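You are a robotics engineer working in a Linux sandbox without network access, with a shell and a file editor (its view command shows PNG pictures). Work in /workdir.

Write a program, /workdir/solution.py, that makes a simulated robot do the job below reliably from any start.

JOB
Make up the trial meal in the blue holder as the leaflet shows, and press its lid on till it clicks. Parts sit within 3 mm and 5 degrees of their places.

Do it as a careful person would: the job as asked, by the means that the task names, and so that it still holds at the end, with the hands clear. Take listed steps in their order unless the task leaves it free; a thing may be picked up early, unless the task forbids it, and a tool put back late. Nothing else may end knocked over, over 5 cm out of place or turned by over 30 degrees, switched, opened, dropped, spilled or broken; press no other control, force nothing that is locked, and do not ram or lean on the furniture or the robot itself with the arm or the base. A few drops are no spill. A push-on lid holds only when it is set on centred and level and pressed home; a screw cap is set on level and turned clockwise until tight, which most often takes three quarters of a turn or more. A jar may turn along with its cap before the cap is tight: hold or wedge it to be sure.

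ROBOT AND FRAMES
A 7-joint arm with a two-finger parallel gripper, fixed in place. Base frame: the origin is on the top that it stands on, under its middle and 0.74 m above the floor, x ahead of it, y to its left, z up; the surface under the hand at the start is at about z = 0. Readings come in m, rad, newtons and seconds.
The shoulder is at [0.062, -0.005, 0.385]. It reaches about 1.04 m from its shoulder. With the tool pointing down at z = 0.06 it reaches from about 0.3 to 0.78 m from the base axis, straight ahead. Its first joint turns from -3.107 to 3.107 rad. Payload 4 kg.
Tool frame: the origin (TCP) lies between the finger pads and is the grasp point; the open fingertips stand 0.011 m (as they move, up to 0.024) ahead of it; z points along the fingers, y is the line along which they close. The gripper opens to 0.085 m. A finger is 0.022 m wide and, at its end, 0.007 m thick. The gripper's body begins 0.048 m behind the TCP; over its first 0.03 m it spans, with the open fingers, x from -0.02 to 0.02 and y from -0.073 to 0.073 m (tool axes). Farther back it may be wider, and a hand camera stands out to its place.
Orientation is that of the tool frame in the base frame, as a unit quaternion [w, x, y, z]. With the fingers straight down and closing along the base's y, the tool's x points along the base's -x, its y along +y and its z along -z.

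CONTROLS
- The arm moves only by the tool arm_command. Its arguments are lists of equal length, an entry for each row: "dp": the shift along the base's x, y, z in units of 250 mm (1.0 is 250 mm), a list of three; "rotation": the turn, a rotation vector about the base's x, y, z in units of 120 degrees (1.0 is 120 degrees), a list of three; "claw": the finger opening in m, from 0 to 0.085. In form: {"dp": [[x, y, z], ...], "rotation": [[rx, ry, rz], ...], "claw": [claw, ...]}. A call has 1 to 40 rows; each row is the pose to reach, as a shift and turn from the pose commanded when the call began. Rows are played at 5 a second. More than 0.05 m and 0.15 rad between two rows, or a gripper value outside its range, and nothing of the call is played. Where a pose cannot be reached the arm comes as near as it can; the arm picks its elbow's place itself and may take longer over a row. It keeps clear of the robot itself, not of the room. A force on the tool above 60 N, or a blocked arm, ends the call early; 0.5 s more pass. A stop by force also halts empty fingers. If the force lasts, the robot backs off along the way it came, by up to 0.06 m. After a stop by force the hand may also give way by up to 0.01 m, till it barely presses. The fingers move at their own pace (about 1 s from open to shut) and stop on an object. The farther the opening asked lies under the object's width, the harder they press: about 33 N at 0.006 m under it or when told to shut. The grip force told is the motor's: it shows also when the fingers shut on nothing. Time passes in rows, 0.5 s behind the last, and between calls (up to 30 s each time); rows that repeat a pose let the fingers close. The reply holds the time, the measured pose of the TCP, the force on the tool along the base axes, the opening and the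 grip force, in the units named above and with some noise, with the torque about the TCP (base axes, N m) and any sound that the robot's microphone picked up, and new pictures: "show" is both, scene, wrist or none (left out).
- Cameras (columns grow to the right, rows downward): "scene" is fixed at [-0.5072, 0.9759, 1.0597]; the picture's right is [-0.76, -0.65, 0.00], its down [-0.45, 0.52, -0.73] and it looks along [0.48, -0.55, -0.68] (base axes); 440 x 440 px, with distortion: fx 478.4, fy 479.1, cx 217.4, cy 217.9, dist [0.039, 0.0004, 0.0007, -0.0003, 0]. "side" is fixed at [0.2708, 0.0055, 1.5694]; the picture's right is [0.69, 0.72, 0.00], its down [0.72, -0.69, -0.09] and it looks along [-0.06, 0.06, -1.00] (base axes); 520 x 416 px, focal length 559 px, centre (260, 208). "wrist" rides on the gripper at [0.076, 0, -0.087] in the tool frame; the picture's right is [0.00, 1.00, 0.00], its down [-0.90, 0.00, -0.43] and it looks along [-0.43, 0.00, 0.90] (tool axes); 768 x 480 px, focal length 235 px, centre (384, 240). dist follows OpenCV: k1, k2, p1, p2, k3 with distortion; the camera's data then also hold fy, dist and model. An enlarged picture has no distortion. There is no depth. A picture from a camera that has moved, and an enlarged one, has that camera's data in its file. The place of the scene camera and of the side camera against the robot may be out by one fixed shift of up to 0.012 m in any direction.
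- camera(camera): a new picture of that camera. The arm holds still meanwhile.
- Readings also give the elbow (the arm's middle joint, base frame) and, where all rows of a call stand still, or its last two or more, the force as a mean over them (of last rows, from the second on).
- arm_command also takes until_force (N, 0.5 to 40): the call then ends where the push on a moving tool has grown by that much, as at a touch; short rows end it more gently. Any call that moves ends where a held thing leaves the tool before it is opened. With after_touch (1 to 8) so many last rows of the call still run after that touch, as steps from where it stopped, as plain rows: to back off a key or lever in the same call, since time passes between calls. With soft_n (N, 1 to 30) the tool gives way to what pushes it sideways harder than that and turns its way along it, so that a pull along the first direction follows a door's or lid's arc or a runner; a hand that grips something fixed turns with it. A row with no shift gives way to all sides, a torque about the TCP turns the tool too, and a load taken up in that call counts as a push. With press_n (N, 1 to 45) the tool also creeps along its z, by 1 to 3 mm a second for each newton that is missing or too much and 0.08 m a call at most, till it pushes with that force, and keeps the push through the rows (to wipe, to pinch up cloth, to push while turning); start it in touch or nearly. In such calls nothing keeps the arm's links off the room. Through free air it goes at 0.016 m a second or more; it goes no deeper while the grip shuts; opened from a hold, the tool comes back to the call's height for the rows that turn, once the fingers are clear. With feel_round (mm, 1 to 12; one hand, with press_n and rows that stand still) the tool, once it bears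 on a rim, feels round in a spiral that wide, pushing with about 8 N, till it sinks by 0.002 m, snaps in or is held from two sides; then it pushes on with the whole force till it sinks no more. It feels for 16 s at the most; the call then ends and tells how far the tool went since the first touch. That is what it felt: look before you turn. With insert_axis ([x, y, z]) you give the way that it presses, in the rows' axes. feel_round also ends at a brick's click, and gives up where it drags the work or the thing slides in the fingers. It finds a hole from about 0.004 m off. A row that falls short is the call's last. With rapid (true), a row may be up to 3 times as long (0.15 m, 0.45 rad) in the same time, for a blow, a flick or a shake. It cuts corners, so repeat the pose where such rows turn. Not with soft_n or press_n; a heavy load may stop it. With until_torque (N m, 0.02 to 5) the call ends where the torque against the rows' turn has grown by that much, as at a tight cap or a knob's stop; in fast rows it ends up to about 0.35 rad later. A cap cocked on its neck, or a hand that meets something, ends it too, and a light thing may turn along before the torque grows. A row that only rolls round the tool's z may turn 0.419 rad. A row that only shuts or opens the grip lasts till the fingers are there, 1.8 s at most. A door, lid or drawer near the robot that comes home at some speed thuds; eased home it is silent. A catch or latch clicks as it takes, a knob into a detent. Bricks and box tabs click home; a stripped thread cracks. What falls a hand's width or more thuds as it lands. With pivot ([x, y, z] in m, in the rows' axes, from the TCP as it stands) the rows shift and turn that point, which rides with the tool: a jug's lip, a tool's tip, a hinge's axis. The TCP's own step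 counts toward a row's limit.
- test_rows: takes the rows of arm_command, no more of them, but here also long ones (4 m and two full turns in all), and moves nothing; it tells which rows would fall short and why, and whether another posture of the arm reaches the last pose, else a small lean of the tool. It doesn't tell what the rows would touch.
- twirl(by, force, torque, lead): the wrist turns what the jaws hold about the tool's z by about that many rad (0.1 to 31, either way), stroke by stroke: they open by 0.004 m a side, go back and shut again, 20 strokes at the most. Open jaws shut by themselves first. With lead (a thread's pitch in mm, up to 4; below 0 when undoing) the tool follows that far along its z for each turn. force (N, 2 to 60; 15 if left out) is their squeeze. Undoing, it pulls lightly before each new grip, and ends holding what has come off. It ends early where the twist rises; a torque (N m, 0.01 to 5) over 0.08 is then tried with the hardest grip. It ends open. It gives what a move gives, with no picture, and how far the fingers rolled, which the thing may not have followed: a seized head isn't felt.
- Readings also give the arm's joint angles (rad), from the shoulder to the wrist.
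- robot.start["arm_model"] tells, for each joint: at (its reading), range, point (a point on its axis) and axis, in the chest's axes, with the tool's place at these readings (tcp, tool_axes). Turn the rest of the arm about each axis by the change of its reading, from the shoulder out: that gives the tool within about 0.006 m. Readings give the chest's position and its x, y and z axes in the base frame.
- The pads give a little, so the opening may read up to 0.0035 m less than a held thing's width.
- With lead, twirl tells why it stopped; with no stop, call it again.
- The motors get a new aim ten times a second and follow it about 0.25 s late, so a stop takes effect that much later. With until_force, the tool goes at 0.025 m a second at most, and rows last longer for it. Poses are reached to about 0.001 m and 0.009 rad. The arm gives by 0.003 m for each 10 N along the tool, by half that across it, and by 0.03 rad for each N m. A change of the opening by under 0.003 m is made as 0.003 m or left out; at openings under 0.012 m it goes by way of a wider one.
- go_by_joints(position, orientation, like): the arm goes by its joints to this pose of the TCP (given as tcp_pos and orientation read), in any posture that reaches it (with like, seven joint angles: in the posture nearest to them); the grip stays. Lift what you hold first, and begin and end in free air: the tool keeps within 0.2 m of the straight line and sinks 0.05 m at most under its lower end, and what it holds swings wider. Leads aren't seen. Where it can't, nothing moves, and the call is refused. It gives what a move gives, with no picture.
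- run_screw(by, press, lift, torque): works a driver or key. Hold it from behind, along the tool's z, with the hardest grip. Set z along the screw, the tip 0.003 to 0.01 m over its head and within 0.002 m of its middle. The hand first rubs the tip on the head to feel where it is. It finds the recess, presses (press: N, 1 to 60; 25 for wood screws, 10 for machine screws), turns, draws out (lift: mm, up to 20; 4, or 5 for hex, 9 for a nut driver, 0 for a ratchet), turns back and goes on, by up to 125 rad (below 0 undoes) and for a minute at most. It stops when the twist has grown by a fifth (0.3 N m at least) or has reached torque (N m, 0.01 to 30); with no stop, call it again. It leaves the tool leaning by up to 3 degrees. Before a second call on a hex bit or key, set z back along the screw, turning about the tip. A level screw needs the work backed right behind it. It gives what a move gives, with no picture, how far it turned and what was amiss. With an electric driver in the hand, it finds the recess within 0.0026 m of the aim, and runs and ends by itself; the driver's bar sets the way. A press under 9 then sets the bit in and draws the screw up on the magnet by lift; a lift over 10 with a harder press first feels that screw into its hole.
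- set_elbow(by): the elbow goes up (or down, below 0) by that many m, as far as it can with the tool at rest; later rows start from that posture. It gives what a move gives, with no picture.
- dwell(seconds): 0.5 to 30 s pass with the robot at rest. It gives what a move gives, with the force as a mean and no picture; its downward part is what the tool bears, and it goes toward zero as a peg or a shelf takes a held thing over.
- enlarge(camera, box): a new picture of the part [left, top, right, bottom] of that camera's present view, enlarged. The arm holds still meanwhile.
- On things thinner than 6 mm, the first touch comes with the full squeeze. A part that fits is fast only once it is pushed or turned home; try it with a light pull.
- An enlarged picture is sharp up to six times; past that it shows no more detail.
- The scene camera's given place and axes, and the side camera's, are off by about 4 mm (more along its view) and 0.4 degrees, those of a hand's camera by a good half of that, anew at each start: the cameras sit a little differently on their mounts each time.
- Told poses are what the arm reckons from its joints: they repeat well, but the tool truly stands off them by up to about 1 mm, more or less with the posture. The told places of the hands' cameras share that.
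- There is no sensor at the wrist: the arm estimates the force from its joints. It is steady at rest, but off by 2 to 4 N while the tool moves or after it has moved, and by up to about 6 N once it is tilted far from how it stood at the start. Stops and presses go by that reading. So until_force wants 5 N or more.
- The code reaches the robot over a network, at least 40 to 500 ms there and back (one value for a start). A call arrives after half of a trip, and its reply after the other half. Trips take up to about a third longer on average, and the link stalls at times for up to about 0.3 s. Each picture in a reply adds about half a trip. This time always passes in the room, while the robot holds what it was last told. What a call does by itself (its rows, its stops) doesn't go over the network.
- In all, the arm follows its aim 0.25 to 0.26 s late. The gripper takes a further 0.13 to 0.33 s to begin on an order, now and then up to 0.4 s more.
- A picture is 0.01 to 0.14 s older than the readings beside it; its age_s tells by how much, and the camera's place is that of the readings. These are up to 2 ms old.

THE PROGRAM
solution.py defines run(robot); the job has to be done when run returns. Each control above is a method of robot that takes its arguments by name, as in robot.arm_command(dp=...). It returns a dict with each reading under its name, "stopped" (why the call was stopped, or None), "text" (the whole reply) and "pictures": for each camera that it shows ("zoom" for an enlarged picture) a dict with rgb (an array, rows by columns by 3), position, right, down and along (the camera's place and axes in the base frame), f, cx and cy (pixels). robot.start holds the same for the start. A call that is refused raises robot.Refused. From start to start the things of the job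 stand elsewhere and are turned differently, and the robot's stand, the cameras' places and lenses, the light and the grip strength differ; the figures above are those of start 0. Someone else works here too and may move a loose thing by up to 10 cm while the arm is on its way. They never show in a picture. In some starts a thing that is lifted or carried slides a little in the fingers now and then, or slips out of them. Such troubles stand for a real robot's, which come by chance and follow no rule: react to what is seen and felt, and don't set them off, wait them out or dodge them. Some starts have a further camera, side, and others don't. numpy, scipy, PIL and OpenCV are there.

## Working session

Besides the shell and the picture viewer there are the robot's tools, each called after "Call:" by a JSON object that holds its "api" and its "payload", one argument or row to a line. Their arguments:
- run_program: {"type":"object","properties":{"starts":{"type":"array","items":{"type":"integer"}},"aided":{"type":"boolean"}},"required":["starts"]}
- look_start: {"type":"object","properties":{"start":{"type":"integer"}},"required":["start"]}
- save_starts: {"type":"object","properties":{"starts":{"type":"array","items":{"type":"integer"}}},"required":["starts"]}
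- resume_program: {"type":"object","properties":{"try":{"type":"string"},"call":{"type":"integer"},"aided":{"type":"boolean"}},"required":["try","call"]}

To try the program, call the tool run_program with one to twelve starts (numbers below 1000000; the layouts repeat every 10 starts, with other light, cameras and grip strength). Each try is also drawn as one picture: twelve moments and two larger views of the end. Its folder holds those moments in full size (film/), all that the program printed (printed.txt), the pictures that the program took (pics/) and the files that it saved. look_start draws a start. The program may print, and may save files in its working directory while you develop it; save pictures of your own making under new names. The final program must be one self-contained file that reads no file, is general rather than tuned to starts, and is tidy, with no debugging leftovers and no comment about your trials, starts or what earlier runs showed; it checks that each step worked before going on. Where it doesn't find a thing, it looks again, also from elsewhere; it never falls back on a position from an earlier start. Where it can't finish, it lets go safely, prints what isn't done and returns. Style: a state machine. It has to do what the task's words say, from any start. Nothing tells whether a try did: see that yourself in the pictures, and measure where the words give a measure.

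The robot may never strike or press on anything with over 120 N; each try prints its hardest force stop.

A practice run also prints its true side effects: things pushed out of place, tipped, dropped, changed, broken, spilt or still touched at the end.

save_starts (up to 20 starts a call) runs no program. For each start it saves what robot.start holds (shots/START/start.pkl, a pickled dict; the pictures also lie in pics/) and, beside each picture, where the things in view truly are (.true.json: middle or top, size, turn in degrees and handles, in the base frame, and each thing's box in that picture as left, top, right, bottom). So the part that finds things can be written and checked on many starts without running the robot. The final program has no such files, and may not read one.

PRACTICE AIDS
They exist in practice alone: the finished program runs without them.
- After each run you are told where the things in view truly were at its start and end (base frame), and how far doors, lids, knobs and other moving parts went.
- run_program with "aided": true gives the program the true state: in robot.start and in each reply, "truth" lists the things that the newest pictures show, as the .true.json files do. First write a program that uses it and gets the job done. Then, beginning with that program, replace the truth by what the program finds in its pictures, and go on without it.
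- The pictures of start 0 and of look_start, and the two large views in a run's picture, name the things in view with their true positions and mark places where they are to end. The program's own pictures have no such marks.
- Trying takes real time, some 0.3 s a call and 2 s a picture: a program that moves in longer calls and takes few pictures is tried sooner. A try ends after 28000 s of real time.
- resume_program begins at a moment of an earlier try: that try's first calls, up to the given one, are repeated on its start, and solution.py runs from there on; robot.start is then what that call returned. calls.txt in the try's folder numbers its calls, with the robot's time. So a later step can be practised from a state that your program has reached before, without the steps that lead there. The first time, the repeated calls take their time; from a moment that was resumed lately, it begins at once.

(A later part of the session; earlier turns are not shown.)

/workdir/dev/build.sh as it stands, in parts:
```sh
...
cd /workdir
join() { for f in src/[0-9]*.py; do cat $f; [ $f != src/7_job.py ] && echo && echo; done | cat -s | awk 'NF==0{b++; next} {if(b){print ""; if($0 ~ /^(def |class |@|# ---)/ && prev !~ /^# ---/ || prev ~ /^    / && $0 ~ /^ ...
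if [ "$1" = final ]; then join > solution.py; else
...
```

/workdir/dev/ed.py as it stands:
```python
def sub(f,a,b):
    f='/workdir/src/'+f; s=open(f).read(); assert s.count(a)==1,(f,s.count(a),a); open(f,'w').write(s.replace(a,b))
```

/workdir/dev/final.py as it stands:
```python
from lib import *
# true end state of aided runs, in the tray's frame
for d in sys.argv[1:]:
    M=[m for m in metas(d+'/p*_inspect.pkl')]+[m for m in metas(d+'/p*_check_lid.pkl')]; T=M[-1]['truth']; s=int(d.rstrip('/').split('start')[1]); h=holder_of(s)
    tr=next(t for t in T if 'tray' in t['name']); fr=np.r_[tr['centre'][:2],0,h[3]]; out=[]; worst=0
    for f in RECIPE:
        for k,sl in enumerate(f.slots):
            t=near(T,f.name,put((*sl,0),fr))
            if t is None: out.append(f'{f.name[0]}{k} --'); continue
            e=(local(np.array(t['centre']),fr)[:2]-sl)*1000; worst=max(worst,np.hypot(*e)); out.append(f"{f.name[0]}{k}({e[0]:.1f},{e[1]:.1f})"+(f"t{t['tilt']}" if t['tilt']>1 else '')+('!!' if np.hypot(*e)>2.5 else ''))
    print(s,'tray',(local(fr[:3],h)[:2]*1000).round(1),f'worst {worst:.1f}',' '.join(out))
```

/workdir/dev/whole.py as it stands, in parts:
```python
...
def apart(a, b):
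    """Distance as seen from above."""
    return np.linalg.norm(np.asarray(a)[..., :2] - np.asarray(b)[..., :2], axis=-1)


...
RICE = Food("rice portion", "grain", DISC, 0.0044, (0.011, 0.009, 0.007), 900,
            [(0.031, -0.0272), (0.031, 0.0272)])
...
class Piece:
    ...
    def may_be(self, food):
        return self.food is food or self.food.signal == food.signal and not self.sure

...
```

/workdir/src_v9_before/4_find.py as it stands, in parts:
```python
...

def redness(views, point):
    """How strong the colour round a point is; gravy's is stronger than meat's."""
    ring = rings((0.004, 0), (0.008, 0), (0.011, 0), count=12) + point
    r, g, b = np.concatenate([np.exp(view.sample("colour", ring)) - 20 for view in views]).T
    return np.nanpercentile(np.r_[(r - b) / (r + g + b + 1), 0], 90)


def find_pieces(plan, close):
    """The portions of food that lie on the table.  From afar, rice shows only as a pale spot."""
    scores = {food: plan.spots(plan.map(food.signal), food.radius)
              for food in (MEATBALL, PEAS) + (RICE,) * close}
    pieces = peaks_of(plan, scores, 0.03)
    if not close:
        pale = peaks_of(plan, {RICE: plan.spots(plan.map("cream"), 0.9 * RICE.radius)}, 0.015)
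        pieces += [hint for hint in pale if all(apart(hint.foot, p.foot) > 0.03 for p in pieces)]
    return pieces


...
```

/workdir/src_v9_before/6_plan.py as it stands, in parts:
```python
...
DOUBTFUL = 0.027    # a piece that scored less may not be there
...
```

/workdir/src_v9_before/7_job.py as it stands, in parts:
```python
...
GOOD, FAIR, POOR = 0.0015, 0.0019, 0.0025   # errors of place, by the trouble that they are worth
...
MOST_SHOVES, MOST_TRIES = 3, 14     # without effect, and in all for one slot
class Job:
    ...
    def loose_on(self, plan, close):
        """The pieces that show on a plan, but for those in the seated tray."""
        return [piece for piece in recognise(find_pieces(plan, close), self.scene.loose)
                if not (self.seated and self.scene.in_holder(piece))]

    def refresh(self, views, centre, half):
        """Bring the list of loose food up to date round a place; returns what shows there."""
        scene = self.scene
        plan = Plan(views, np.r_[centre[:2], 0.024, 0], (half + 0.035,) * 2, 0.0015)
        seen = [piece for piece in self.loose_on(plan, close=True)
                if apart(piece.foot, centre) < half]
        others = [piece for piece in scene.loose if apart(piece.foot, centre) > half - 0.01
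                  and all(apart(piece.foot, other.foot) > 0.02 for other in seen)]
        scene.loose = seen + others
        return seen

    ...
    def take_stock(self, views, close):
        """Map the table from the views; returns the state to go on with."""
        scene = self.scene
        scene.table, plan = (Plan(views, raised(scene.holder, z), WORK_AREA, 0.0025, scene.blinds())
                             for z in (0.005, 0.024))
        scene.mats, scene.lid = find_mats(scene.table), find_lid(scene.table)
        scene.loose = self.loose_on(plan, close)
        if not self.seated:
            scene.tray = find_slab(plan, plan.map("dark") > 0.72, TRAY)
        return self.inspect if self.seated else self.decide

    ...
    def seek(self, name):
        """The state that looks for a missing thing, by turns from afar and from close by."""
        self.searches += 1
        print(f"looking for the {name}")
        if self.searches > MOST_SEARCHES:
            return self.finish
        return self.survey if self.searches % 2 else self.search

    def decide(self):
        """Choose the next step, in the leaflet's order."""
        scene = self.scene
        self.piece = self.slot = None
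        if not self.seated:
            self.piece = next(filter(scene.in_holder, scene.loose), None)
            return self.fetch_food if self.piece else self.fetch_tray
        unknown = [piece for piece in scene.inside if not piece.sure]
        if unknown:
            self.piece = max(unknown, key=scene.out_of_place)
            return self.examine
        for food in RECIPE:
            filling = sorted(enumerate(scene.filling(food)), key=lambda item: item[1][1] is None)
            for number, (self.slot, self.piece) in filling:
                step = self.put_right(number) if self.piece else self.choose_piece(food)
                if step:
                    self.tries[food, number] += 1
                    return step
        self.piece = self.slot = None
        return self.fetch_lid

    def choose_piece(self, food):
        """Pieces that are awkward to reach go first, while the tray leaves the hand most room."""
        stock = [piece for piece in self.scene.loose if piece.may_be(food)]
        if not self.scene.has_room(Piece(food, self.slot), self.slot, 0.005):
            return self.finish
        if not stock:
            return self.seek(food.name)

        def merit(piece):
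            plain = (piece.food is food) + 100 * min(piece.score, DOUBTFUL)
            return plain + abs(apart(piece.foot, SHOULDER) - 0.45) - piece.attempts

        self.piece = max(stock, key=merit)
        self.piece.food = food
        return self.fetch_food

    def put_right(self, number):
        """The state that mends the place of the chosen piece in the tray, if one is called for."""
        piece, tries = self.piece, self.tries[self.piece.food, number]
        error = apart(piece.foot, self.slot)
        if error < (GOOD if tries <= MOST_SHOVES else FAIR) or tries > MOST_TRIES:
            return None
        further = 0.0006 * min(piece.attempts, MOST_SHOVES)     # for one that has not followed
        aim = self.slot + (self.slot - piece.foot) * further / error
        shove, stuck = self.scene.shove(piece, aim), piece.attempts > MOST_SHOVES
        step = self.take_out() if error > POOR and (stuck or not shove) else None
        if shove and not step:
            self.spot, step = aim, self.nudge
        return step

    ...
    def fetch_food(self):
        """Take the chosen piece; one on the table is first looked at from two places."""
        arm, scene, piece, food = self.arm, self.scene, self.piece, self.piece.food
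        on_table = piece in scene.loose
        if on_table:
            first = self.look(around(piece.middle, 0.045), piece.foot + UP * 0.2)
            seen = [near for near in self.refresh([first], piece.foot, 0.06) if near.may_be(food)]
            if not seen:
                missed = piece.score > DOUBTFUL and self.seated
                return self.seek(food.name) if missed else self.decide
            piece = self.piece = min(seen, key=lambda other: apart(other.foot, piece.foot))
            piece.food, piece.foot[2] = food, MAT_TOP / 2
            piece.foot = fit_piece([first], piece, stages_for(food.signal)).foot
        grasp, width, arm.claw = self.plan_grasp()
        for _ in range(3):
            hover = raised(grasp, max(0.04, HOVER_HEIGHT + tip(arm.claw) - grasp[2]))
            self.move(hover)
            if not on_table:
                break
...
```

View /workdir/v/a.png

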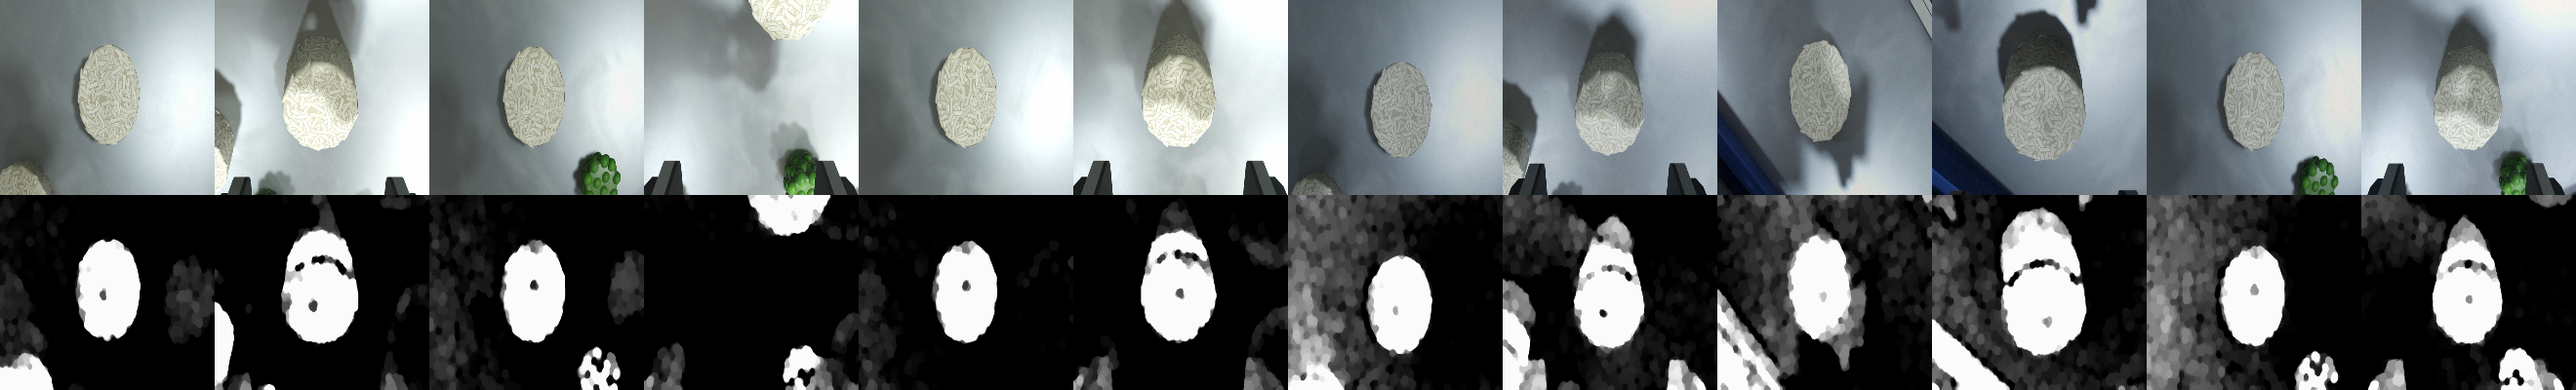

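```bash
cd /workdir/dev; python3 - <<'E'
from ed import sub
sub('4_find.py','0.9 * RICE.radius)}, 0.015)','0.9 * RICE.radius)}, 0.011)')
sub('7_job.py','''        scene.loose = self.loose_on(plan, close)
        if not self.seated:
''','''        seen = self.loose_on(plan, close)
        rice = [piece for piece in scene.loose if piece.food is RICE and not close]
        scene.loose = seen + apart_from(seen, rice)     # it need not show from afar
        if not self.seated:
''')
sub('7_job.py','''        others = [piece for piece in scene.loose if apart(piece.foot, centre) > half - 0.01
                  and all(apart(piece.foot, other.foot) > 0.02 for other in seen)]
        scene.loose = seen + others
''','''        others = [piece for piece in scene.loose if apart(piece.foot, centre) > half - 0.01]
        scene.loose = seen + apart_from(seen, others)
''')
sub('4_find.py','''        pieces += [hint for hint in pale if all(apart(hint.foot, p.foot) > 0.03 for p in pieces)]
''','''        pieces += apart_from(pieces, pale, 0.03)
''')
sub('4_find.py','''def redness(views, point):''','''def apart_from(pieces, others, gap=0.02):
    """Those of the others that lie away from all of the pieces."""
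    return [other for other in others if all(apart(other.foot, p.foot) > gap for p in pieces)]


def redness(views, point):''')
sub('7_job.py','''                step = self.put_right(number) if self.piece else self.choose_piece(food)
                if step:
''','''                if self.piece is None:
                    return self.choose_piece(food)
                step = self.put_right(number)
                if step:
''')
sub('7_job.py','''(GOOD if tries <= MOST_SHOVES else FAIR) or tries > MOST_TRIES:''','''(GOOD if tries < MOST_SHOVES else FAIR) or tries >= MOST_TRIES:''')
sub('7_job.py','''        stock = [piece for piece in self.scene.loose if piece.may_be(food)]
''','''        stock = [piece for piece in self.scene.loose
                 if piece.may_be(food) and (piece.score > DOUBTFUL or not piece.attempts)]
''')
sub('7_job.py','''                missed = piece.score > DOUBTFUL and self.seated
                return self.seek(food.name) if missed else self.decide
''','''                moved = piece.score > DOUBTFUL and self.seated and not self.searches
                return self.seek(food.name) if moved else self.decide
''')
E
grep -n "tries\[" ../src/*.py; cat build.sh; sed -n 1,60p fake.py; grep -n "def free_spot" -A28 ../src/6_plan.py
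```

```text
../src/7_job.py:222:                    self.tries[food, number] += 1
../src/7_job.py:246:        piece, tries = self.piece, self.tries[self.piece.food, number]
../src/7_job.py:361:            self.tries["tray"] += 1
../src/7_job.py:362:            self.seated = bool(scene.inside) and self.tries["tray"] < MOST_SEARCHES
../src/7_job.py:393:        self.tries["strays"] += 1
../src/7_job.py:394:        return self.tries["strays"] < 2 * MOST_TRIES and self.take_out() or self.finish
#!/bin/bash
# dev build (with hooks, and optionally an experiment file) or final build
cd /workdir
join() { for f in src/[0-9]*.py; do cat $f; [ $f != src/7_job.py ] && echo && echo; done | cat -s | awk 'NF==0{b++; next} {if(b){print ""; if($0 ~ /^(def |class |@|# ---)/ && prev !~ /^# ---/ || prev ~ /^    / && $0 ~ /^[A-Z#]/) print ""}; b=0; print; prev=$0}'; }
if [ "$1" = final ]; then join > solution.py; else
{ join; cat dev/hooks.py; [ -n "$1" ] && cat $1; } > solution.py; fi
python3 -m py_compile solution.py && wc -l solution.py
"""Logic test with a kinematic robot and true perception."""
from lib import *
import whole as W
LEAF={}
for d in glob.glob('/workdir/runs/01[45]_start3?'):
    LEAF[int(d[-1])]=list(metas(d+'/p*.pkl'))[-1]['leaflet']
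MATS=pickle.load(open('/workdir/dev/mats.pkl','rb')) if os.path.exists('/workdir/dev/mats.pkl') else {}
class Fake:
    class Refused(Exception): pass
    def __init__(s,L,seed):
        s.rng=np.random.default_rng(seed); s.start=pickle.load(open(f'/workdir/shots/{L}/start.pkl','rb')); s.L=L
        s.p=np.array(s.start['tcp_pos']); s.R=rotation_of(s.start); s.w=0.085; s.held=None; s.rows=0; s.calls=0
        s.pieces=[]
        T=list({(t['name'],tuple(t['centre'])):t for m in list(metas(glob.glob(f'/workdir/runs/01[45]_start3{L}')[0]+'/p*.pkl'))[:11] for t in m['truth']}.values())
        for t in T:
            f=next((f for f in RECIPE if f.name in t['name']),None)
            if f and all(apart(t['centre'],q.foot)>0.01 for q in s.pieces): s.pieces.append(Piece(f,np.r_[t['centre'][:2],t['centre'][2]-f.height/2]))
            if 'tray' in t['name']: s.tray=np.r_[t['centre'][:2],0,np.radians(t['yaw'])]
            if 'lid' in t['name']: s.lid=np.r_[t['centre'][:2],0,np.radians(t['yaw'])]
    def reading(s,**k):
        f=10 if s.held is not None else 0
        return dict(tcp_pos=list(s.p),orientation=list(np.roll(Rotation.from_matrix(s.R).as_quat(),1)),gripper_width=s.w,grip_force=f,stopped=None,text='',heard='snap',**{'joint angles':[0]*7},**k)
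    def arm_command(s,dp,rotation,claw,**o):
        dp=np.array(dp)*0.25; R=Rotation.from_rotvec(np.array(rotation)*np.radians(120)); s.rows+=len(dp); s.calls+=1
        assert np.linalg.norm(np.diff(np.r_[[[0,0,0]],dp],axis=0),axis=1).max()<0.05
        RR=Rotation.concatenate([Rotation.identity(),R]); assert (RR[1:]*RR[:-1].inv()).magnitude().max()<0.15
        s.p=s.p+dp[-1]; s.R=R[-1].as_matrix()@s.R; c=claw[-1]; j=s.job
        if s.held is None and c<s.w-1e-4 and s.p[2]<0.08:
            st=s.state
            if st=='fetch_tray' and c==0: s.held='tray'; s.w=0.004
            elif st=='fetch_lid' and c==0: s.held='lid'; s.w=0.022
            elif st=='fetch_food' and c<2*j.piece.food.radius:
                s.held=min(s.pieces,key=lambda q:apart(q.foot,j.piece.foot)); s.off=(s.held.foot-s.p)@s.R; s.w=c+0.003
            else: s.w=c
        elif s.held is not None and c>s.w:
            if isinstance(s.held,Piece):
                f=s.p+s.R@s.off; lv=0.012 if j.seated and j.scene.in_holder(Piece(None,f)) else 0
                s.drops.append((s.held.food.name[0],round((f[2]-lv)*1000),round(np.degrees(j.arm.pose[4]))))
                s.held.foot=np.r_[f[:2]+s.rng.normal(0,s.noise,2),lv]
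            s.held=None; s.w=c
        elif s.held is None: s.w=c
        r=s.reading()
        if s.state=='nudge' and o and abs(dp[-1][2])<1e-4:
            q=min(s.pieces,key=lambda q:apart(q.foot,j.piece.foot)); n=dp[-1]/np.linalg.norm(dp[-1]); q.foot=q.foot+dp[-1]-0.002*n
        if o and s.state in('seat_tray','press_lid'): s.p[2]+=0.004; r=s.reading(); r['stopped']='force'
        return r
def go(L,seed,noise=0.0006):
    r=Fake(L,seed); r.noise=noise; r.drops=[]; j=r.job=Job(r); sc=j.scene; h=holder_of(L)
    copy=lambda q:Piece(q.food,q.foot+np.r_[r.rng.normal(0,0.0003,2),0])
    j.enlarged=lambda box:None; j.slide=lambda *a:0.0
    class P: 
        cell=0.0025; u,v=np.arange(-.64,.64,cell),np.arange(-.48,.48,cell); points=put(np.stack(np.broadcast_arrays(u,v[:,None],0.0),-1),h)
    W.plain_table=lambda p:np.ones(p.points.shape[:2],bool); W.tray_way_round=lambda v,p:p
    W.fit_flat=lambda v,b,p,*a:(p,1.0); W.shows=lambda v,p:True; W.rim_shows=lambda *a:True
    W.find_contents=lambda v,t:[copy(q) for q in r.pieces if sc.in_holder(q)]
    W.identify=W.fit_piece=lambda v,p,*a:copy(min(r.pieces,key=lambda q:apart(q.foot,p.foot)))
    def stock(*a,**k):
        sc.loose=[copy(q) for q in r.pieces if not(j.seated and sc.in_holder(q))]; sc.table=P; sc.lid=r.lid; sc.mats=MATS.get(L,[])
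        if not j.seated: sc.tray=r.tray
        return j.inspect if j.seated else j.decide
147:    def free_spot(self, radius):
148-        """A bare place on the table, in easy reach and not used of late, for so large a thing."""
149-        plan = self.table
150-        room = cv2.distanceTransform(plain_table(plan).astype(np.uint8), cv2.DIST_L2, 5) * plan.cell
151-        spots = plan.points[::4, ::4][room[::4, ::4] > radius + 0.005] * [1, 1, 0]
152-        spots = spots[(np.abs(apart(spots, SHOULDER) - 0.46) < 0.13)
153-                      & (apart(spots, self.holder) > 0.13)]
154-        if len(spots) == 0:
155-            raise Trouble("there is no free spot on the table")
156-        gaps = np.min([solid.distance(spots + UP * 0.008) for solid in self.solids()]
157-                      + [apart(spots, used) for used in self.used], axis=0)
158-        cost = apart(spots, self.holder) - 20 * gaps.clip(None, radius + 0.035)
159-        self.used = self.used[-2:] + [spots[cost.argmin()]]
160-        return self.used[-1]
161-
162-    def viewpoints(self, points, eye, now, balls):
163-        """Poses that have the points in the camera's sight, those with it nearest to eye first."""
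164-        shifts = np.r_[[0 * UP], rings((0.03, 0), (0.07, 0), (0.13, 0), count=8)]
165-        eyes = eye + shifts + np.multiply.outer([0, 0.04, 0.09, 0.16], UP)[:, None]
166-        poses = poses_with(CAMERA_AT, eyes, HEADINGS[::2], LEANS)
167-        poses = poses[reachable(poses, 0.08)]
168-        pixels = camera_pixels(poses, points)
169-        poses = poses[((pixels > 6) & (pixels < (CAMERA_SIZE[0] - 6, FINGER_ROW))).all((1, 2))]
170-        eyes = poses[:, :3] + hand_axes(poses) @ CAMERA_AT
171-        rolls = polar(poses)[:, 3]
172-        cost = (30 * np.linalg.norm((eyes - eye) * [1.5, 1.5, 0.5], axis=1) + np.abs(poses[:, 4])
173-                + 0.4 * np.abs(rolls) + 0.3 * np.abs(rolls - polar(now)[3])
174-                + 2 * (0.25 - posture(poses)[:, 1]).clip(0))
175-        solids, screens = self.solids(), ROBOT + leaflet_solids(self.leaflet)[:1]
```

```bash
cd /workdir/dev; python3 - <<'E'
from ed import sub
sub('7_job.py','''        rice = [piece for piece in scene.loose if piece.food is RICE and not close]
        scene.loose = seen + apart_from(seen, rice)     # it need not show from afar
''','''        unseen = [replace(piece, score=min(piece.score, DOUBTFUL)) for piece in scene.loose
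                  if piece.food is RICE and not close]      # rice need not show from afar
        scene.loose = seen + apart_from(seen, unseen)
''')
E
sed -n 60,100p fake.py; time python3 fake.py 2>&1 | tail -14
```

```text
        return j.inspect if j.seated else j.decide
    j.take_stock=stock
    j.refresh=lambda v,c,half:[p for p in sc.loose if apart(p.foot,c)<half]
    def begin():
        j.arm.rise(0.42-j.arm.at[2]); j.sweep(); sc.holder=h; sc.leaflet=LEAF[L]; return stock()
    state=begin; seq=[]; t0=time.time(); n=0
    while state is not None and n<4 and len(seq)<int(os.environ.get('N',150)):
        r.state=state.__name__; seq.append(r.state)
        if os.environ.get('V'): print(r.state, j.piece and (j.piece.food.name,j.piece.foot),j.slot,j.spot,flush=True)
        try: state=state()
        except Trouble as e: print('  TROUBLE',r.state,e,j.piece and (j.piece.food.name,j.piece.foot),j.arm.pose); state=j.recover; n+=1
    print(L,len(r.pieces),'rows',r.rows,'calls',r.calls,'nudges',seq.count('nudge'),'aside',seq.count('put_aside'),' '.join(f'{a}{b}/{c}' for a,b,c in r.drops),f'{time.time()-t0:.0f}s',flush=True)
    return j
if __name__=='__main__':
    for L in sys.argv[1:]: go(int(L),0)
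real	0m0.971s
user	0m0.931s
sys	0m0.077s
```

```bash
cd /workdir/dev; python3 fake.py 8 1 2>&1 | tail; ./build.sh
```

```text
The meal is made up and closed.
8 14 rows 2445 calls 288 nudges 8 aside 0 m6/16 m0/0 m3/0 m1/0 m3/4 m3/20 g1/12 g9/16 g10/8 r4/16 r3/12 p23/25 p0/20 p12/16 106s
The meal is made up and closed.
1 14 rows 2554 calls 315 nudges 11 aside 0 m3/-6 m0/0 m3/0 m1/0 m3/0 m3/4 g1/4 g9/12 g9/0 r5/16 r3/8 p1/20 p1/16 p12/12 85s
2176 solution.py
```

Call:
{"api": "run_program", "payload": {
  "starts": [68,111,105,110],
  "aided": true
}}

```text
start 68: the program ran to its end; ended at 1404 s after 682 calls; force stops 0; side effects: none; picture: runs/059_start68/film.png
truly, at the start (base frame, m): four-part tray middle [0.28, 0.376, 0.019], turned -179.0 degrees; frozen meatball middle [0.506, 0.662, 0.015], turned -156.0 degrees; frozen meatball middle [0.503, 0.465, 0.015], turned -142.0 degrees; frozen meatball middle [0.411, 0.486, 0.025], turned -13.0 degrees; frozen meatball middle [0.251, 0.509, 0.025], turned 50.0 degrees; frozen meatball middle [0.076, 0.288, 0.015], turned -37.0 degrees; frozen meatball middle [0.193, 0.528, 0.015], turned -118.0 degrees; gravy pellet middle [0.342, -0.349, 0.01], turned 150.0 degrees; gravy pellet middle [0.248, -0.335, 0.01], turned -173.0 degrees; gravy pellet middle [0.249, -0.27, 0.02], turned -14.0 degrees; rice portion middle [0.458, -0.302, 0.012], turned -170.0 degrees; rice portion middle [0.114, -0.345, 0.012], turned -52.0 degrees; pea portion middle [0.275, -0.21, 0.021], turned 53.0 degrees; pea portion middle [0.509, -0.164, 0.011], turned 55.0 degrees; pea portion middle [0.382, 0.126, 0.011], turned -133.0 degrees; clear lid middle [0.29, -0.067, 0.013], turned -4.0 degrees
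truly, at the end (base frame, m): four-part tray middle [0.24, 0.15, 0.027], turned -90.0 degrees; frozen meatball middle [0.246, 0.233, 0.026], turned 108.0 degrees; frozen meatball middle [0.279, 0.233, 0.027], turned 121.0 degrees; frozen meatball middle [0.278, 0.2, 0.027], turned 19.0 degrees; frozen meatball middle [0.245, 0.199, 0.027], turned 18.0 degrees; frozen meatball middle [0.278, 0.166, 0.027], turned -127.0 degrees; frozen meatball middle [0.244, 0.167, 0.027], turned -147.0 degrees; gravy pellet middle [0.205, 0.199, 0.021], turned -137.0 degrees; gravy pellet middle [0.205, 0.166, 0.021], turned -101.0 degrees; gravy pellet middle [0.204, 0.232, 0.021], turned 10.0 degrees; rice portion middle [0.214, 0.12, 0.024], turned -126.0 degrees; rice portion middle [0.267, 0.12, 0.024], turned 51.0 degrees; pea portion middle [0.204, 0.07, 0.023], turned -180.0 degrees; pea portion middle [0.241, 0.069, 0.023], turned 159.0 degrees; pea portion middle [0.276, 0.07, 0.023], turned -108.0 degrees; clear lid middle [0.24, 0.15, 0.052], turned 90.0 degrees
place_food: stopped in row 6: the held thing left the tool; the commanded pose is now the measured one
inspect: stopped in row 7: the arm was blocked (arm near the robot's body); the commanded pose is now the measured one
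The meal is made up and closed.

start 111: the program ran to its end; ended at 1095 s after 485 calls; force stops 0; side effects: none; picture: runs/059_start111/film.png
truly, at the start (base frame, m): four-part tray middle [0.499, 0.113, 0.019], turned 131.0 degrees; frozen meatball middle [0.518, 0.391, 0.015], turned 164.0 degrees; frozen meatball middle [0.632, 0.415, 0.015], turned -58.0 degrees; frozen meatball middle [0.436, -0.095, 0.015], turned 149.0 degrees; frozen meatball middle [0.345, 0.327, 0.015], turned -50.0 degrees; frozen meatball middle [0.655, 0.18, 0.025], turned -169.0 degrees; frozen meatball middle [0.738, 0.276, 0.015], turned 110.0 degrees; gravy pellet middle [0.222, -0.364, 0.01], turned -102.0 degrees; gravy pellet middle [-0.03, -0.325, 0.02], turned 156.0 degrees; gravy pellet middle [0.078, -0.385, 0.02], turned -144.0 degrees; rice portion middle [0.088, -0.509, 0.012], turned -91.0 degrees; rice portion middle [0.014, -0.243, 0.022], turned -68.0 degrees; pea portion middle [0.162, -0.474, 0.011], turned -19.0 degrees; pea portion middle [-0.121, -0.205, 0.011], turned -177.0 degrees; pea portion middle [-0.096, -0.3, 0.011], turned -17.0 degrees; clear lid middle [0.162, -0.205, 0.013], turned -45.0 degrees
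truly, at the end (base frame, m): four-part tray middle [0.31, -0.028, 0.027], turned -135.0 degrees; frozen meatball middle [0.372, -0.021, 0.027], turned 155.0 degrees; frozen meatball middle [0.396, 0.002, 0.027], turned -154.0 degrees; frozen meatball middle [0.347, 0.002, 0.027], turned 165.0 degrees; frozen meatball middle [0.325, -0.021, 0.027], turned -109.0 degrees; frozen meatball middle [0.348, -0.044, 0.027], turned 137.0 degrees; frozen meatball middle [0.372, 0.027, 0.027], turned 142.0 degrees; gravy pellet middle [0.32, 0.032, 0.021], turned -72.0 degrees; gravy pellet middle [0.343, 0.053, 0.021], turned -146.0 degrees; gravy pellet middle [0.295, 0.008, 0.021], turned -84.0 degrees; rice portion middle [0.307, -0.07, 0.024], turned -61.0 degrees; rice portion middle [0.269, -0.033, 0.024], turned 5.0 degrees; pea portion middle [0.252, -0.086, 0.023], turned 80.0 degrees; pea portion middle [0.228, -0.059, 0.023], turned -13.0 degrees; pea portion middle [0.279, -0.111, 0.023], turned 149.0 degrees; clear lid middle [0.31, -0.028, 0.052], turned 45.0 degrees
The meal is made up and closed.

start 105: the program ran to its end; ended at 1219 s after 513 calls; force stops 0; side effects: none; picture: runs/059_start105/film.png
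truly, at the start (base frame, m): four-part tray middle [0.493, 0.236, 0.019], turned 137.0 degrees; frozen meatball middle [0.761, 0.24, 0.025], turned 92.0 degrees; frozen meatball middle [0.656, 0.497, 0.015], turned 178.0 degrees; frozen meatball middle [0.665, 0.032, 0.015], turned 150.0 degrees; frozen meatball middle [0.738, 0.437, 0.015], turned -96.0 degrees; frozen meatball middle [0.772, 0.148, 0.014], turned 38.0 degrees; frozen meatball middle [0.468, 0.501, 0.015], turned -179.0 degrees; gravy pellet middle [0.114, -0.439, 0.01], turned 74.0 degrees; gravy pellet middle [0.07, -0.247, 0.02], turned -65.0 degrees; gravy pellet middle [0.092, -0.304, 0.02], turned 136.0 degrees; rice portion middle [0.244, -0.448, 0.012], turned 53.0 degrees; rice portion middle [0.112, -0.203, 0.022], turned -42.0 degrees; pea portion middle [0.411, -0.149, 0.011], turned -42.0 degrees; pea portion middle [-0.054, -0.225, 0.011], turned 72.0 degrees; pea portion middle [0.315, -0.399, 0.011], turned 86.0 degrees; clear lid middle [0.264, -0.168, 0.013], turned -46.0 degrees
truly, at the end (base frame, m): four-part tray middle [0.381, 0.042, 0.027], turned -135.0 degrees; frozen meatball middle [0.394, 0.051, 0.027], turned -145.0 degrees; frozen meatball middle [0.465, 0.075, 0.027], turned 100.0 degrees; frozen meatball middle [0.419, 0.075, 0.027], turned 145.0 degrees; frozen meatball middle [0.441, 0.098, 0.027], turned -82.0 degrees; frozen meatball middle [0.42, 0.028, 0.026], turned -22.0 degrees; frozen meatball middle [0.442, 0.051, 0.027], turned -169.0 degrees; gravy pellet middle [0.39, 0.103, 0.021], turned 120.0 degrees; gravy pellet middle [0.413, 0.126, 0.021], turned -19.0 degrees; gravy pellet middle [0.366, 0.079, 0.021], turned -179.0 degrees; rice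 portion middle [0.38, 0.001, 0.024], turned 67.0 degrees; rice portion middle [0.341, 0.039, 0.024], turned 5.0 degrees; pea portion middle [0.352, -0.041, 0.023], turned 31.0 degrees; pea portion middle [0.3, 0.01, 0.023], turned -138.0 degrees; pea portion middle [0.326, -0.016, 0.023], turned -125.0 degrees; clear lid middle [0.381, 0.042, 0.052], turned 45.0 degrees
looking for the rice portion
place_food: there is no free way for the hand
put_aside: there is no free way for the hand
The meal is made up and closed.

start 110: the program ran to its end; ended at 1156 s after 547 calls; force stops 0; side effects: none; picture: runs/059_start110/film.png
truly, at the start (base frame, m): four-part tray middle [0.199, 0.423, 0.019], turned 1.0 degrees; frozen meatball middle [0.106, 0.678, 0.025], turned 57.0 degrees; frozen meatball middle [0.127, 0.619, 0.025], turned 115.0 degrees; frozen meatball middle [0.354, 0.442, 0.015], turned -57.0 degrees; frozen meatball middle [0.418, 0.423, 0.015], turned 11.0 degrees; frozen meatball middle [0.011, 0.453, 0.015], turned 4.0 degrees; frozen meatball middle [0.509, 0.543, 0.015], turned -48.0 degrees; gravy pellet middle [0.472, -0.136, 0.01], turned -159.0 degrees; gravy pellet middle [0.43, -0.189, 0.01], turned 180.0 degrees; gravy pellet middle [0.313, -0.138, 0.02], turned 14.0 degrees; rice portion middle [0.341, -0.268, 0.02], turned -29.0 degrees; rice portion middle [0.057, -0.2, 0.012], turned -4.0 degrees; pea portion middle [0.173, -0.313, 0.011], turned 148.0 degrees; pea portion middle [0.455, -0.242, 0.011], turned -39.0 degrees; pea portion middle [0.222, -0.198, 0.021], turned 121.0 degrees; clear lid middle [0.3, -0.02, 0.013], turned 0.0 degrees
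truly, at the end (base frame, m): four-part tray middle [0.241, 0.199, 0.027], turned -90.0 degrees; frozen meatball middle [0.278, 0.281, 0.027], turned -34.0 degrees; frozen meatball middle [0.278, 0.216, 0.027], turned 27.0 degrees; frozen meatball middle [0.244, 0.249, 0.027], turned -68.0 degrees; frozen meatball middle [0.278, 0.25, 0.027], turned 43.0 degrees; frozen meatball middle [0.244, 0.216, 0.027], turned -41.0 degrees; frozen meatball middle [0.244, 0.282, 0.027], turned -4.0 degrees; gravy pellet middle [0.205, 0.249, 0.021], turned -143.0 degrees; gravy pellet middle [0.204, 0.216, 0.021], turned -152.0 degrees; gravy pellet middle [0.204, 0.281, 0.021], turned 44.0 degrees; rice portion middle [0.268, 0.169, 0.024], turned 102.0 degrees; rice portion middle [0.214, 0.168, 0.024], turned 86.0 degrees; pea portion middle [0.277, 0.119, 0.023], turned -66.0 degrees; pea portion middle [0.241, 0.119, 0.023], turned 68.0 degrees; pea portion middle [0.204, 0.118, 0.023], turned -114.0 degrees; clear lid middle [0.241, 0.199, 0.052], turned 90.0 degrees
fetch_tray: the tray does not show where it was
The meal is made up and closed.
```

```bash
cd /workdir; python3 dev/final.py runs/059_start* 2>&1 | cut -c1-260; grep -n -B14 -A14 "was blocked" runs/059_start68/log.txt | cut -c1-230
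```

```text
105 tray [ 0.8 -0.3] worst 2.1 m0(0.3,-1.2) m1(-0.4,-1.9) m2(-2.0,-0.5)t105 m3(-0.5,-1.2) m4(-1.2,-0.5) m5(0.1,-1.2) g0(0.3,-0.8) g1(0.1,-0.8) g2(-0.5,-0.8) r0(-0.6,1.0) r1(-1.3,1.1) p0(-0.1,1.7) p1(-0.8,1.9) p2(-0.1,2.1)
110 tray [1. 1.] worst 2.2 m0(-0.7,-1.0) m1(0.3,-1.0) m2(-1.3,-1.0) m3(-2.0,-1.0) m4(-1.0,-1.0) m5(-1.3,-1.0) g0(0.3,-1.0) g1(-1.3,-1.0) g2(-1.0,-0.0) r0(0.0,0.2) r1(-1.0,-0.2) p0(1.0,-0.7) p1(0.0,-0.3) p2(0.0,-0.0)
111 tray [ 0.6 -1. ] worst 2.7 m0(-0.4,0.9) m1(0.3,1.6) m2(0.1,0.2) m3(0.2,0.9) m4(1.6,0.9) m5(0.1,1.7) g0(1.7,2.1)!! g1(0.9,-0.1) g2(-0.5,0.6) r0(1.5,1.7) r1(0.8,0.4) p0(-0.1,0.2) p1(0.6,0.5) p2(2.0,-0.0)
68 tray [0. 0.] worst 2.1 m0(-0.7,2.0)t75 m1(-0.7,1.0) m2(-0.3,0.0) m3(-1.0,0.0) m4(-0.0,1.0) m5(-1.3,0.0) g0(0.3,0.0) g1(-0.3,1.0) g2(-0.0,1.0) r0(-1.0,1.2) r1(-1.0,-0.2) p0(-0.0,0.3) p1(-0.0,-0.3) p2(1.0,1.0)
451- 673.0   #317 arm 6  [0.3763, 0.203, 0.0913] w 0.0269 6.8 F [-0.1, -1.3, -2.0] q [0.92, 0.86, 0.54, 1.9, -0.59, 0.77, 0.52]   
452- 673.0  piece [0.3722 0.2006 0.    ] [0. 0.] err [0.2 0.6] z 0.058 tilt 0 yaw 58.0 grip 0.0269 6.8 lean 12 foot [0.0026 0.     0.0333]
453- 673.0  cpu 8.8
454- 673.0 STATE place_food ('gravy pellet', array([0.3722, 0.2006, 0.    ]))
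455- 675.8   #318 arm 10  [0.2093, 0.2114, 0.0905] w 0.0269 7.1 F [0.9, -0.7, 1.5] q [1.04, 0.73, 0.4, 2.4, -1.21, 0.47, 0.23]   
456- 676.6   #319 arm 1  [0.2094, 0.2115, 0.0904] w 0.0269 6.8 F [0.9, -0.9, 1.5] q [1.04, 0.73, 0.41, 2.4, -1.21, 0.47, 0.23]   
457- 678.0   #320 arm 4  [0.2093, 0.2114, 0.0914] w 0.0269 7.1 F [2.2, 2.1, 0.1] q [1.05, 0.72, 0.42, 2.4, -1.19, 0.48, 0.2]   
458- 678.0    carry_food off [20.0, -0.0] drop 0.5 hd 75 lean 12
459- 678.0   #321 PIC p0321_place_food
460- 678.0    slide -0.6
461- 681.0   #322 arm 10 {'until_force': 6.0} [0.2092, 0.2115, 0.0459] w 0.0269 7.2 F [-1.6, 0.2, 0.1] q [0.98, 0.87, 0.3, 2.39, -1.52, 0.4, 0.51]   
462- 682.6   #323 arm 3  [0.2092, 0.2115, 0.0458] w 0.0333 0.0 F [-1.6, 0.2, 0.1] q [0.98, 0.87, 0.3, 2.39, -1.52, 0.4, 0.51]   
463- 684.5   #324 arm 6  [0.2092, 0.2118, 0.093] w 0.0333 0.0 F [0.2, -0.5, 1.4] q [1.06, 0.72, 0.42, 2.4, -1.18, 0.48, 0.18]   
464- 684.5 STATE inspect ('gravy pellet', array([0.3722, 0.2006, 0.    ]))
465: 686.8   #325 arm 8  [0.1882, 0.1827, 0.1979] w 0.0333 0.1 F [1.3, 0.1, -1.7] q [1.37, 0.3, 0.67, 2.47, -0.51, 0.57, -0.35] stopped in row 7: the arm was blocked (arm near the robot's body); the  
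466: 686.8 TROUBLE inspect stopped in row 7: the arm was blocked (arm near the robot's body); the commanded pose is now the measured one
467- 686.8  tray [-0.1  0.2] 0.3 err [1.4 0.7] z 0.008 tilt 0 yaw -90.0
468- 686.8  inside 7 m0[0.2, -1.2] m1[-0.1, 1.2] m2[0.0, 1.4] m3[-0.5, 0.5] m4[0.2, 0.2] m5[-0.4, 0.3] g0[20.0, -0.0]
469- 686.8 STATE recover ('gravy pellet', array([0.3722, 0.2006, 0.    ]))
470- 688.1   #326 arm 3  [0.1888, 0.1827, 0.2076] w 0.0333 0.0 F [2.3, -0.6, -1.9] q [1.4, 0.26, 0.7, 2.45, -0.45, 0.61, -0.41]   
471- 688.1 STATE survey ('gravy pellet', array([0.3722, 0.2006, 0.    ]))
472- 690.7   #327 go_ 0  [0.1883, 0.1825, 0.2078] w 0.0333 0.0 F [1.5, -0.4, 0.7] q [0.82, 0.23, -0.0, 2.43, -0.18, 0.55, -0.75]   
473- 694.0   #328 arm 13  [0.2597, 0.3464, 0.5166] w 0.0333 0.0 F [0.4, 0.3, 0.3] q [0.93, 0.01, -0.11, 1.53, -0.0, 1.34, 0.01]   
474- 694.0   #329 PIC p0329_survey
475- 696.9   #330 arm 10  [0.4222, 0.1686, 0.5165] w 0.0333 0.0 F [-1.8, -0.1, 1.7] q [0.6, 0.0, 0.17, 1.54, -0.0, 1.34, 0.01]   
476- 696.9   #331 PIC p0331_survey
477- 699.8   #332 arm 10  [0.4529, -0.0695, 0.5162] w 0.0333 0.0 F [0.3, -1.1, -0.3] q [0.26, -0.0, 0.44, 1.55, 0.0, 1.33, 0.01]   
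478- 699.8   #333 PIC p0333_survey
479- 702.8   #334 arm 10  [0.3423, -0.2822, 0.5167] w 0.0333 0.0 F [1.9, -0.4, 0.4] q [-0.06, -0.01, 0.73, 1.55, 0.0, 1.34, 0.01]   
480- 702.8   #335 PIC p0335_survey
```

```bash
cd /workdir; grep -n -B22 -A26 "TROUBLE place_food" runs/059_start105/log.txt | cut -c1-220
```

```text
635-1051.6 STATE inspect ('pea portion', array([ 0.3345, -0.0248,  0.012 ]))
636-1055.3   #448 arm 14  [0.3221, 0.0754, 0.2235] w 0.0848 0.2 F [0.3, -0.4, 0.0] q [0.88, 0.22, 0.6, 2.39, -0.1, 0.5, -0.74]   
637-1055.3   #449 PIC p0449_inspect
638-1055.3  tray [ 0.5 -1.3] 0.1 err [-0.5 -0.1] z 0.008 tilt 0 yaw -135.0
639-1055.3  inside 13 m0[-0.2, -0.6] m1[0.2, -0.9] m2[-0.3, -0.3] m3[0.2, -0.4] m4[-1.0, -0.6] m5[0.0, -1.2] g0[0.7, -0.2] g1[0.0, -0.8] g2[-0.1, -0.6] r0[0.2, 0.5] r1[-0.1, 0.8] p0[-0.0, 0.5] p1[-0.1, 0.8]
640-1055.3 STATE fetch_food ('pea portion', array([ 0.3142, -0.4   ,  0.    ]))
641-1060.5   #450 arm 17  [0.2757, -0.3347, 0.1129] w 0.0848 0.0 F [-0.3, 2.3, 0.6] q [-0.78, 0.7, 0.32, 2.03, -0.46, 0.47, 0.39]   
642-1060.5   #451 PIC p0451_fetch_food
643-1071.0   #452 arm 13  [0.3149, -0.401, 0.0913] w 0.0468 0.0 F [-1.0, -1.1, 0.7] q [-0.72, 0.9, 0.51, 1.71, -0.66, 0.77, -0.24]   
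644-1071.0   #453 PIC p0453_fetch_food
645-1078.6   #454 arm 4  [0.3136, -0.4015, 0.064] w 0.0468 0.0 F [0.4, 0.5, 2.5] q [-0.75, 0.95, 0.47, 1.71, -0.69, 0.72, -0.22]   
646-1079.6   #455 arm 1  [0.3136, -0.4015, 0.0642] w 0.0468 0.1 F [0.5, 0.5, 2.6] q [-0.75, 0.95, 0.48, 1.72, -0.69, 0.72, -0.22]   
647-1081.3   #456 arm 4  [0.3151, -0.4006, 0.064] w 0.0468 0.1 F [-1.1, -0.3, 2.1] q [-0.74, 0.95, 0.48, 1.72, -0.69, 0.7, -0.22]   
648-1082.3   #457 arm 1  [0.3151, -0.4007, 0.064] w 0.0468 0.0 F [-1.1, -0.2, 2.0] q [-0.74, 0.95, 0.48, 1.72, -0.69, 0.7, -0.22]   
649-1083.9   #458 arm 4  [0.3139, -0.4003, 0.0643] w 0.0468 0.1 F [0.1, -0.3, 1.5] q [-0.75, 0.95, 0.46, 1.72, -0.7, 0.7, -0.2]   
650-1084.9   #459 arm 1  [0.3139, -0.4002, 0.0642] w 0.0468 0.0 F [0.1, -0.3, 1.6] q [-0.75, 0.95, 0.46, 1.72, -0.7, 0.7, -0.2]   
651-1087.0   #460 arm 6 {'until_force': 6.0} [0.314, -0.4006, 0.0368] w 0.0468 0.0 F [0.4, -0.4, 1.7] q [-0.75, 1.0, 0.46, 1.72, -0.74, 0.67, -0.17]   
652-1089.7   #461 arm 3  [0.3141, -0.4006, 0.0373] w 0.0312 7.1 F [0.5, -0.4, 1.9] q [-0.75, 1.0, 0.46, 1.72, -0.74, 0.67, -0.17]   
653-1091.7   #462 arm 6  [0.3144, -0.4009, 0.0954] w 0.0312 7.2 F [-0.5, -0.6, -1.5] q [-0.71, 0.89, 0.52, 1.72, -0.67, 0.77, -0.23]   
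654-1091.7  piece [ 0.3149 -0.3992  0.    ] [0. 0.] err [-0.1 -0.2] z 0.058 tilt 0 yaw 86.0 grip 0.0312 7.2 lean 4 foot [0.0011 0.     0.0373]
655-1091.7  cpu 12.3
656-1091.7 STATE place_food ('pea portion', array([ 0.3149, -0.3992,  0.    ]))
657:1091.7 TROUBLE place_food there is no free way for the hand
658-1091.7 STATE recover ('pea portion', array([ 0.3149, -0.3992,  0.    ]))
659-1094.3   #463 arm 4  [0.3151, -0.401, 0.115] w 0.0312 6.7 F [-0.4, -1.8, 0.4] q [-0.7, 0.86, 0.55, 1.72, -0.64, 0.81, -0.25]   
660-1094.3 STATE put_aside ('pea portion', array([ 0.3149, -0.3992,  0.    ]))
661-1094.3 TROUBLE put_aside there is no free way for the hand
662-1094.3 STATE recover ('pea portion', array([ 0.3149, -0.3992,  0.    ]))
663-1097.4   #464 arm 4  [0.3146, -0.4009, 0.1349] w 0.0312 6.8 F [-1.1, -0.8, -2.0] q [-0.69, 0.82, 0.57, 1.71, -0.62, 0.85, -0.27]   
664-1097.4 STATE put_aside ('pea portion', array([ 0.3149, -0.3992,  0.    ]))
665-1102.5   #465 arm 19  [0.4334, -0.0921, 0.0953] w 0.0312 7.0 F [0.4, -0.6, 0.6] q [-0.12, 0.75, 0.18, 2.01, -0.26, 0.48, 0.23]   
666-1102.5    carry_food off [-20.1, 130.6] drop 0.5 hd 120 lean 4
667-1105.7   #466 arm 12 {'until_force': 6.0} [0.4336, -0.0919, 0.0378] w 0.0312 6.7 F [-0.2, 1.7, 1.4] q [-0.15, 0.89, 0.13, 2.0, -0.29, 0.34, 0.26]   
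668-1107.5   #467 arm 3  [0.4335, -0.0918, 0.0378] w 0.0436 0.0 F [-0.2, 1.7, 1.6] q [-0.15, 0.89, 0.13, 2.0, -0.29, 0.34, 0.26]   
669-1109.5   #468 arm 6  [0.4336, -0.0919, 0.0922] w 0.0432 0.0 F [-0.7, 1.6, 0.8] q [-0.11, 0.76, 0.19, 2.01, -0.28, 0.48, 0.26]   
670-1109.5 STATE inspect ('pea portion', array([ 0.3149, -0.3992,  0.    ]))
671-1112.6   #469 arm 11  [0.3233, 0.0757, 0.224] w 0.0432 0.1 F [1.1, -1.5, -0.1] q [0.86, 0.22, 0.59, 2.39, -0.09, 0.5, -0.74]   
672-1112.6   #470 PIC p0470_inspect
673-1112.6  tray [ 0.8 -1.3] 0.1 err [-0.7 -0.2] z 0.008 tilt 0 yaw -135.0
674-1112.6  inside 13 m0[-0.2, -0.5] m1[0.2, -0.9] m2[-0.2, -0.2] m3[0.3, -0.2] m4[-0.9, -0.6] m5[0.1, -1.1] g0[0.9, -0.3] g1[0.1, -0.9] g2[0.0, -0.7] r0[0.4, 0.4] r1[0.1, 0.7] p0[0.3, 0.5] p1[0.3, 0.8]
675-1112.6 STATE fetch_food ('pea portion', array([ 0.4322, -0.0916,  0.    ]))
676-1116.2   #471 arm 9  [0.3658, -0.054, 0.1123] w 0.0432 0.0 F [0.7, 0.6, 0.4] q [-0.06, 0.61, 0.16, 2.32, -0.39, 0.23, 0.05]   
677-1116.2   #472 PIC p0472_fetch_food
678-1127.1   #473 arm 6  [0.4339, -0.0928, 0.091] w 0.0472 0.0 F [-3.2, 1.8, 1.6] q [-0.14, 0.76, 0.16, 2.0, -0.23, 0.47, 0.21]   
679-1127.1   #474 PIC p0474_fetch_food
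680-1135.6   #475 arm 4  [0.4336, -0.0918, 0.0637] w 0.0472 0.1 F [0.4, 2.3, 1.0] q [-0.15, 0.82, 0.13, 2.0, -0.25, 0.4, 0.22]   
681-1137.7   #476 arm 6 {'until_force': 6.0} [0.4338, -0.0923, 0.0368] w 0.0472 0.0 F [0.0, -0.4, 2.8] q [-0.17, 0.89, 0.11, 2.0, -0.26, 0.34, 0.23]   
682-1140.0   #477 arm 3  [0.4337, -0.0923, 0.0372] w 0.0312 7.4 F [0.0, -0.3, 3.0] q [-0.17, 0.89, 0.11, 2.0, -0.26, 0.34, 0.23]   
683-1142.0   #478 arm 6  [0.4339, -0.0921, 0.0952] w 0.0312 7.3 F [-1.3, 0.7, -2.1] q [-0.12, 0.75, 0.18, 2.0, -0.26, 0.48, 0.24]   
```

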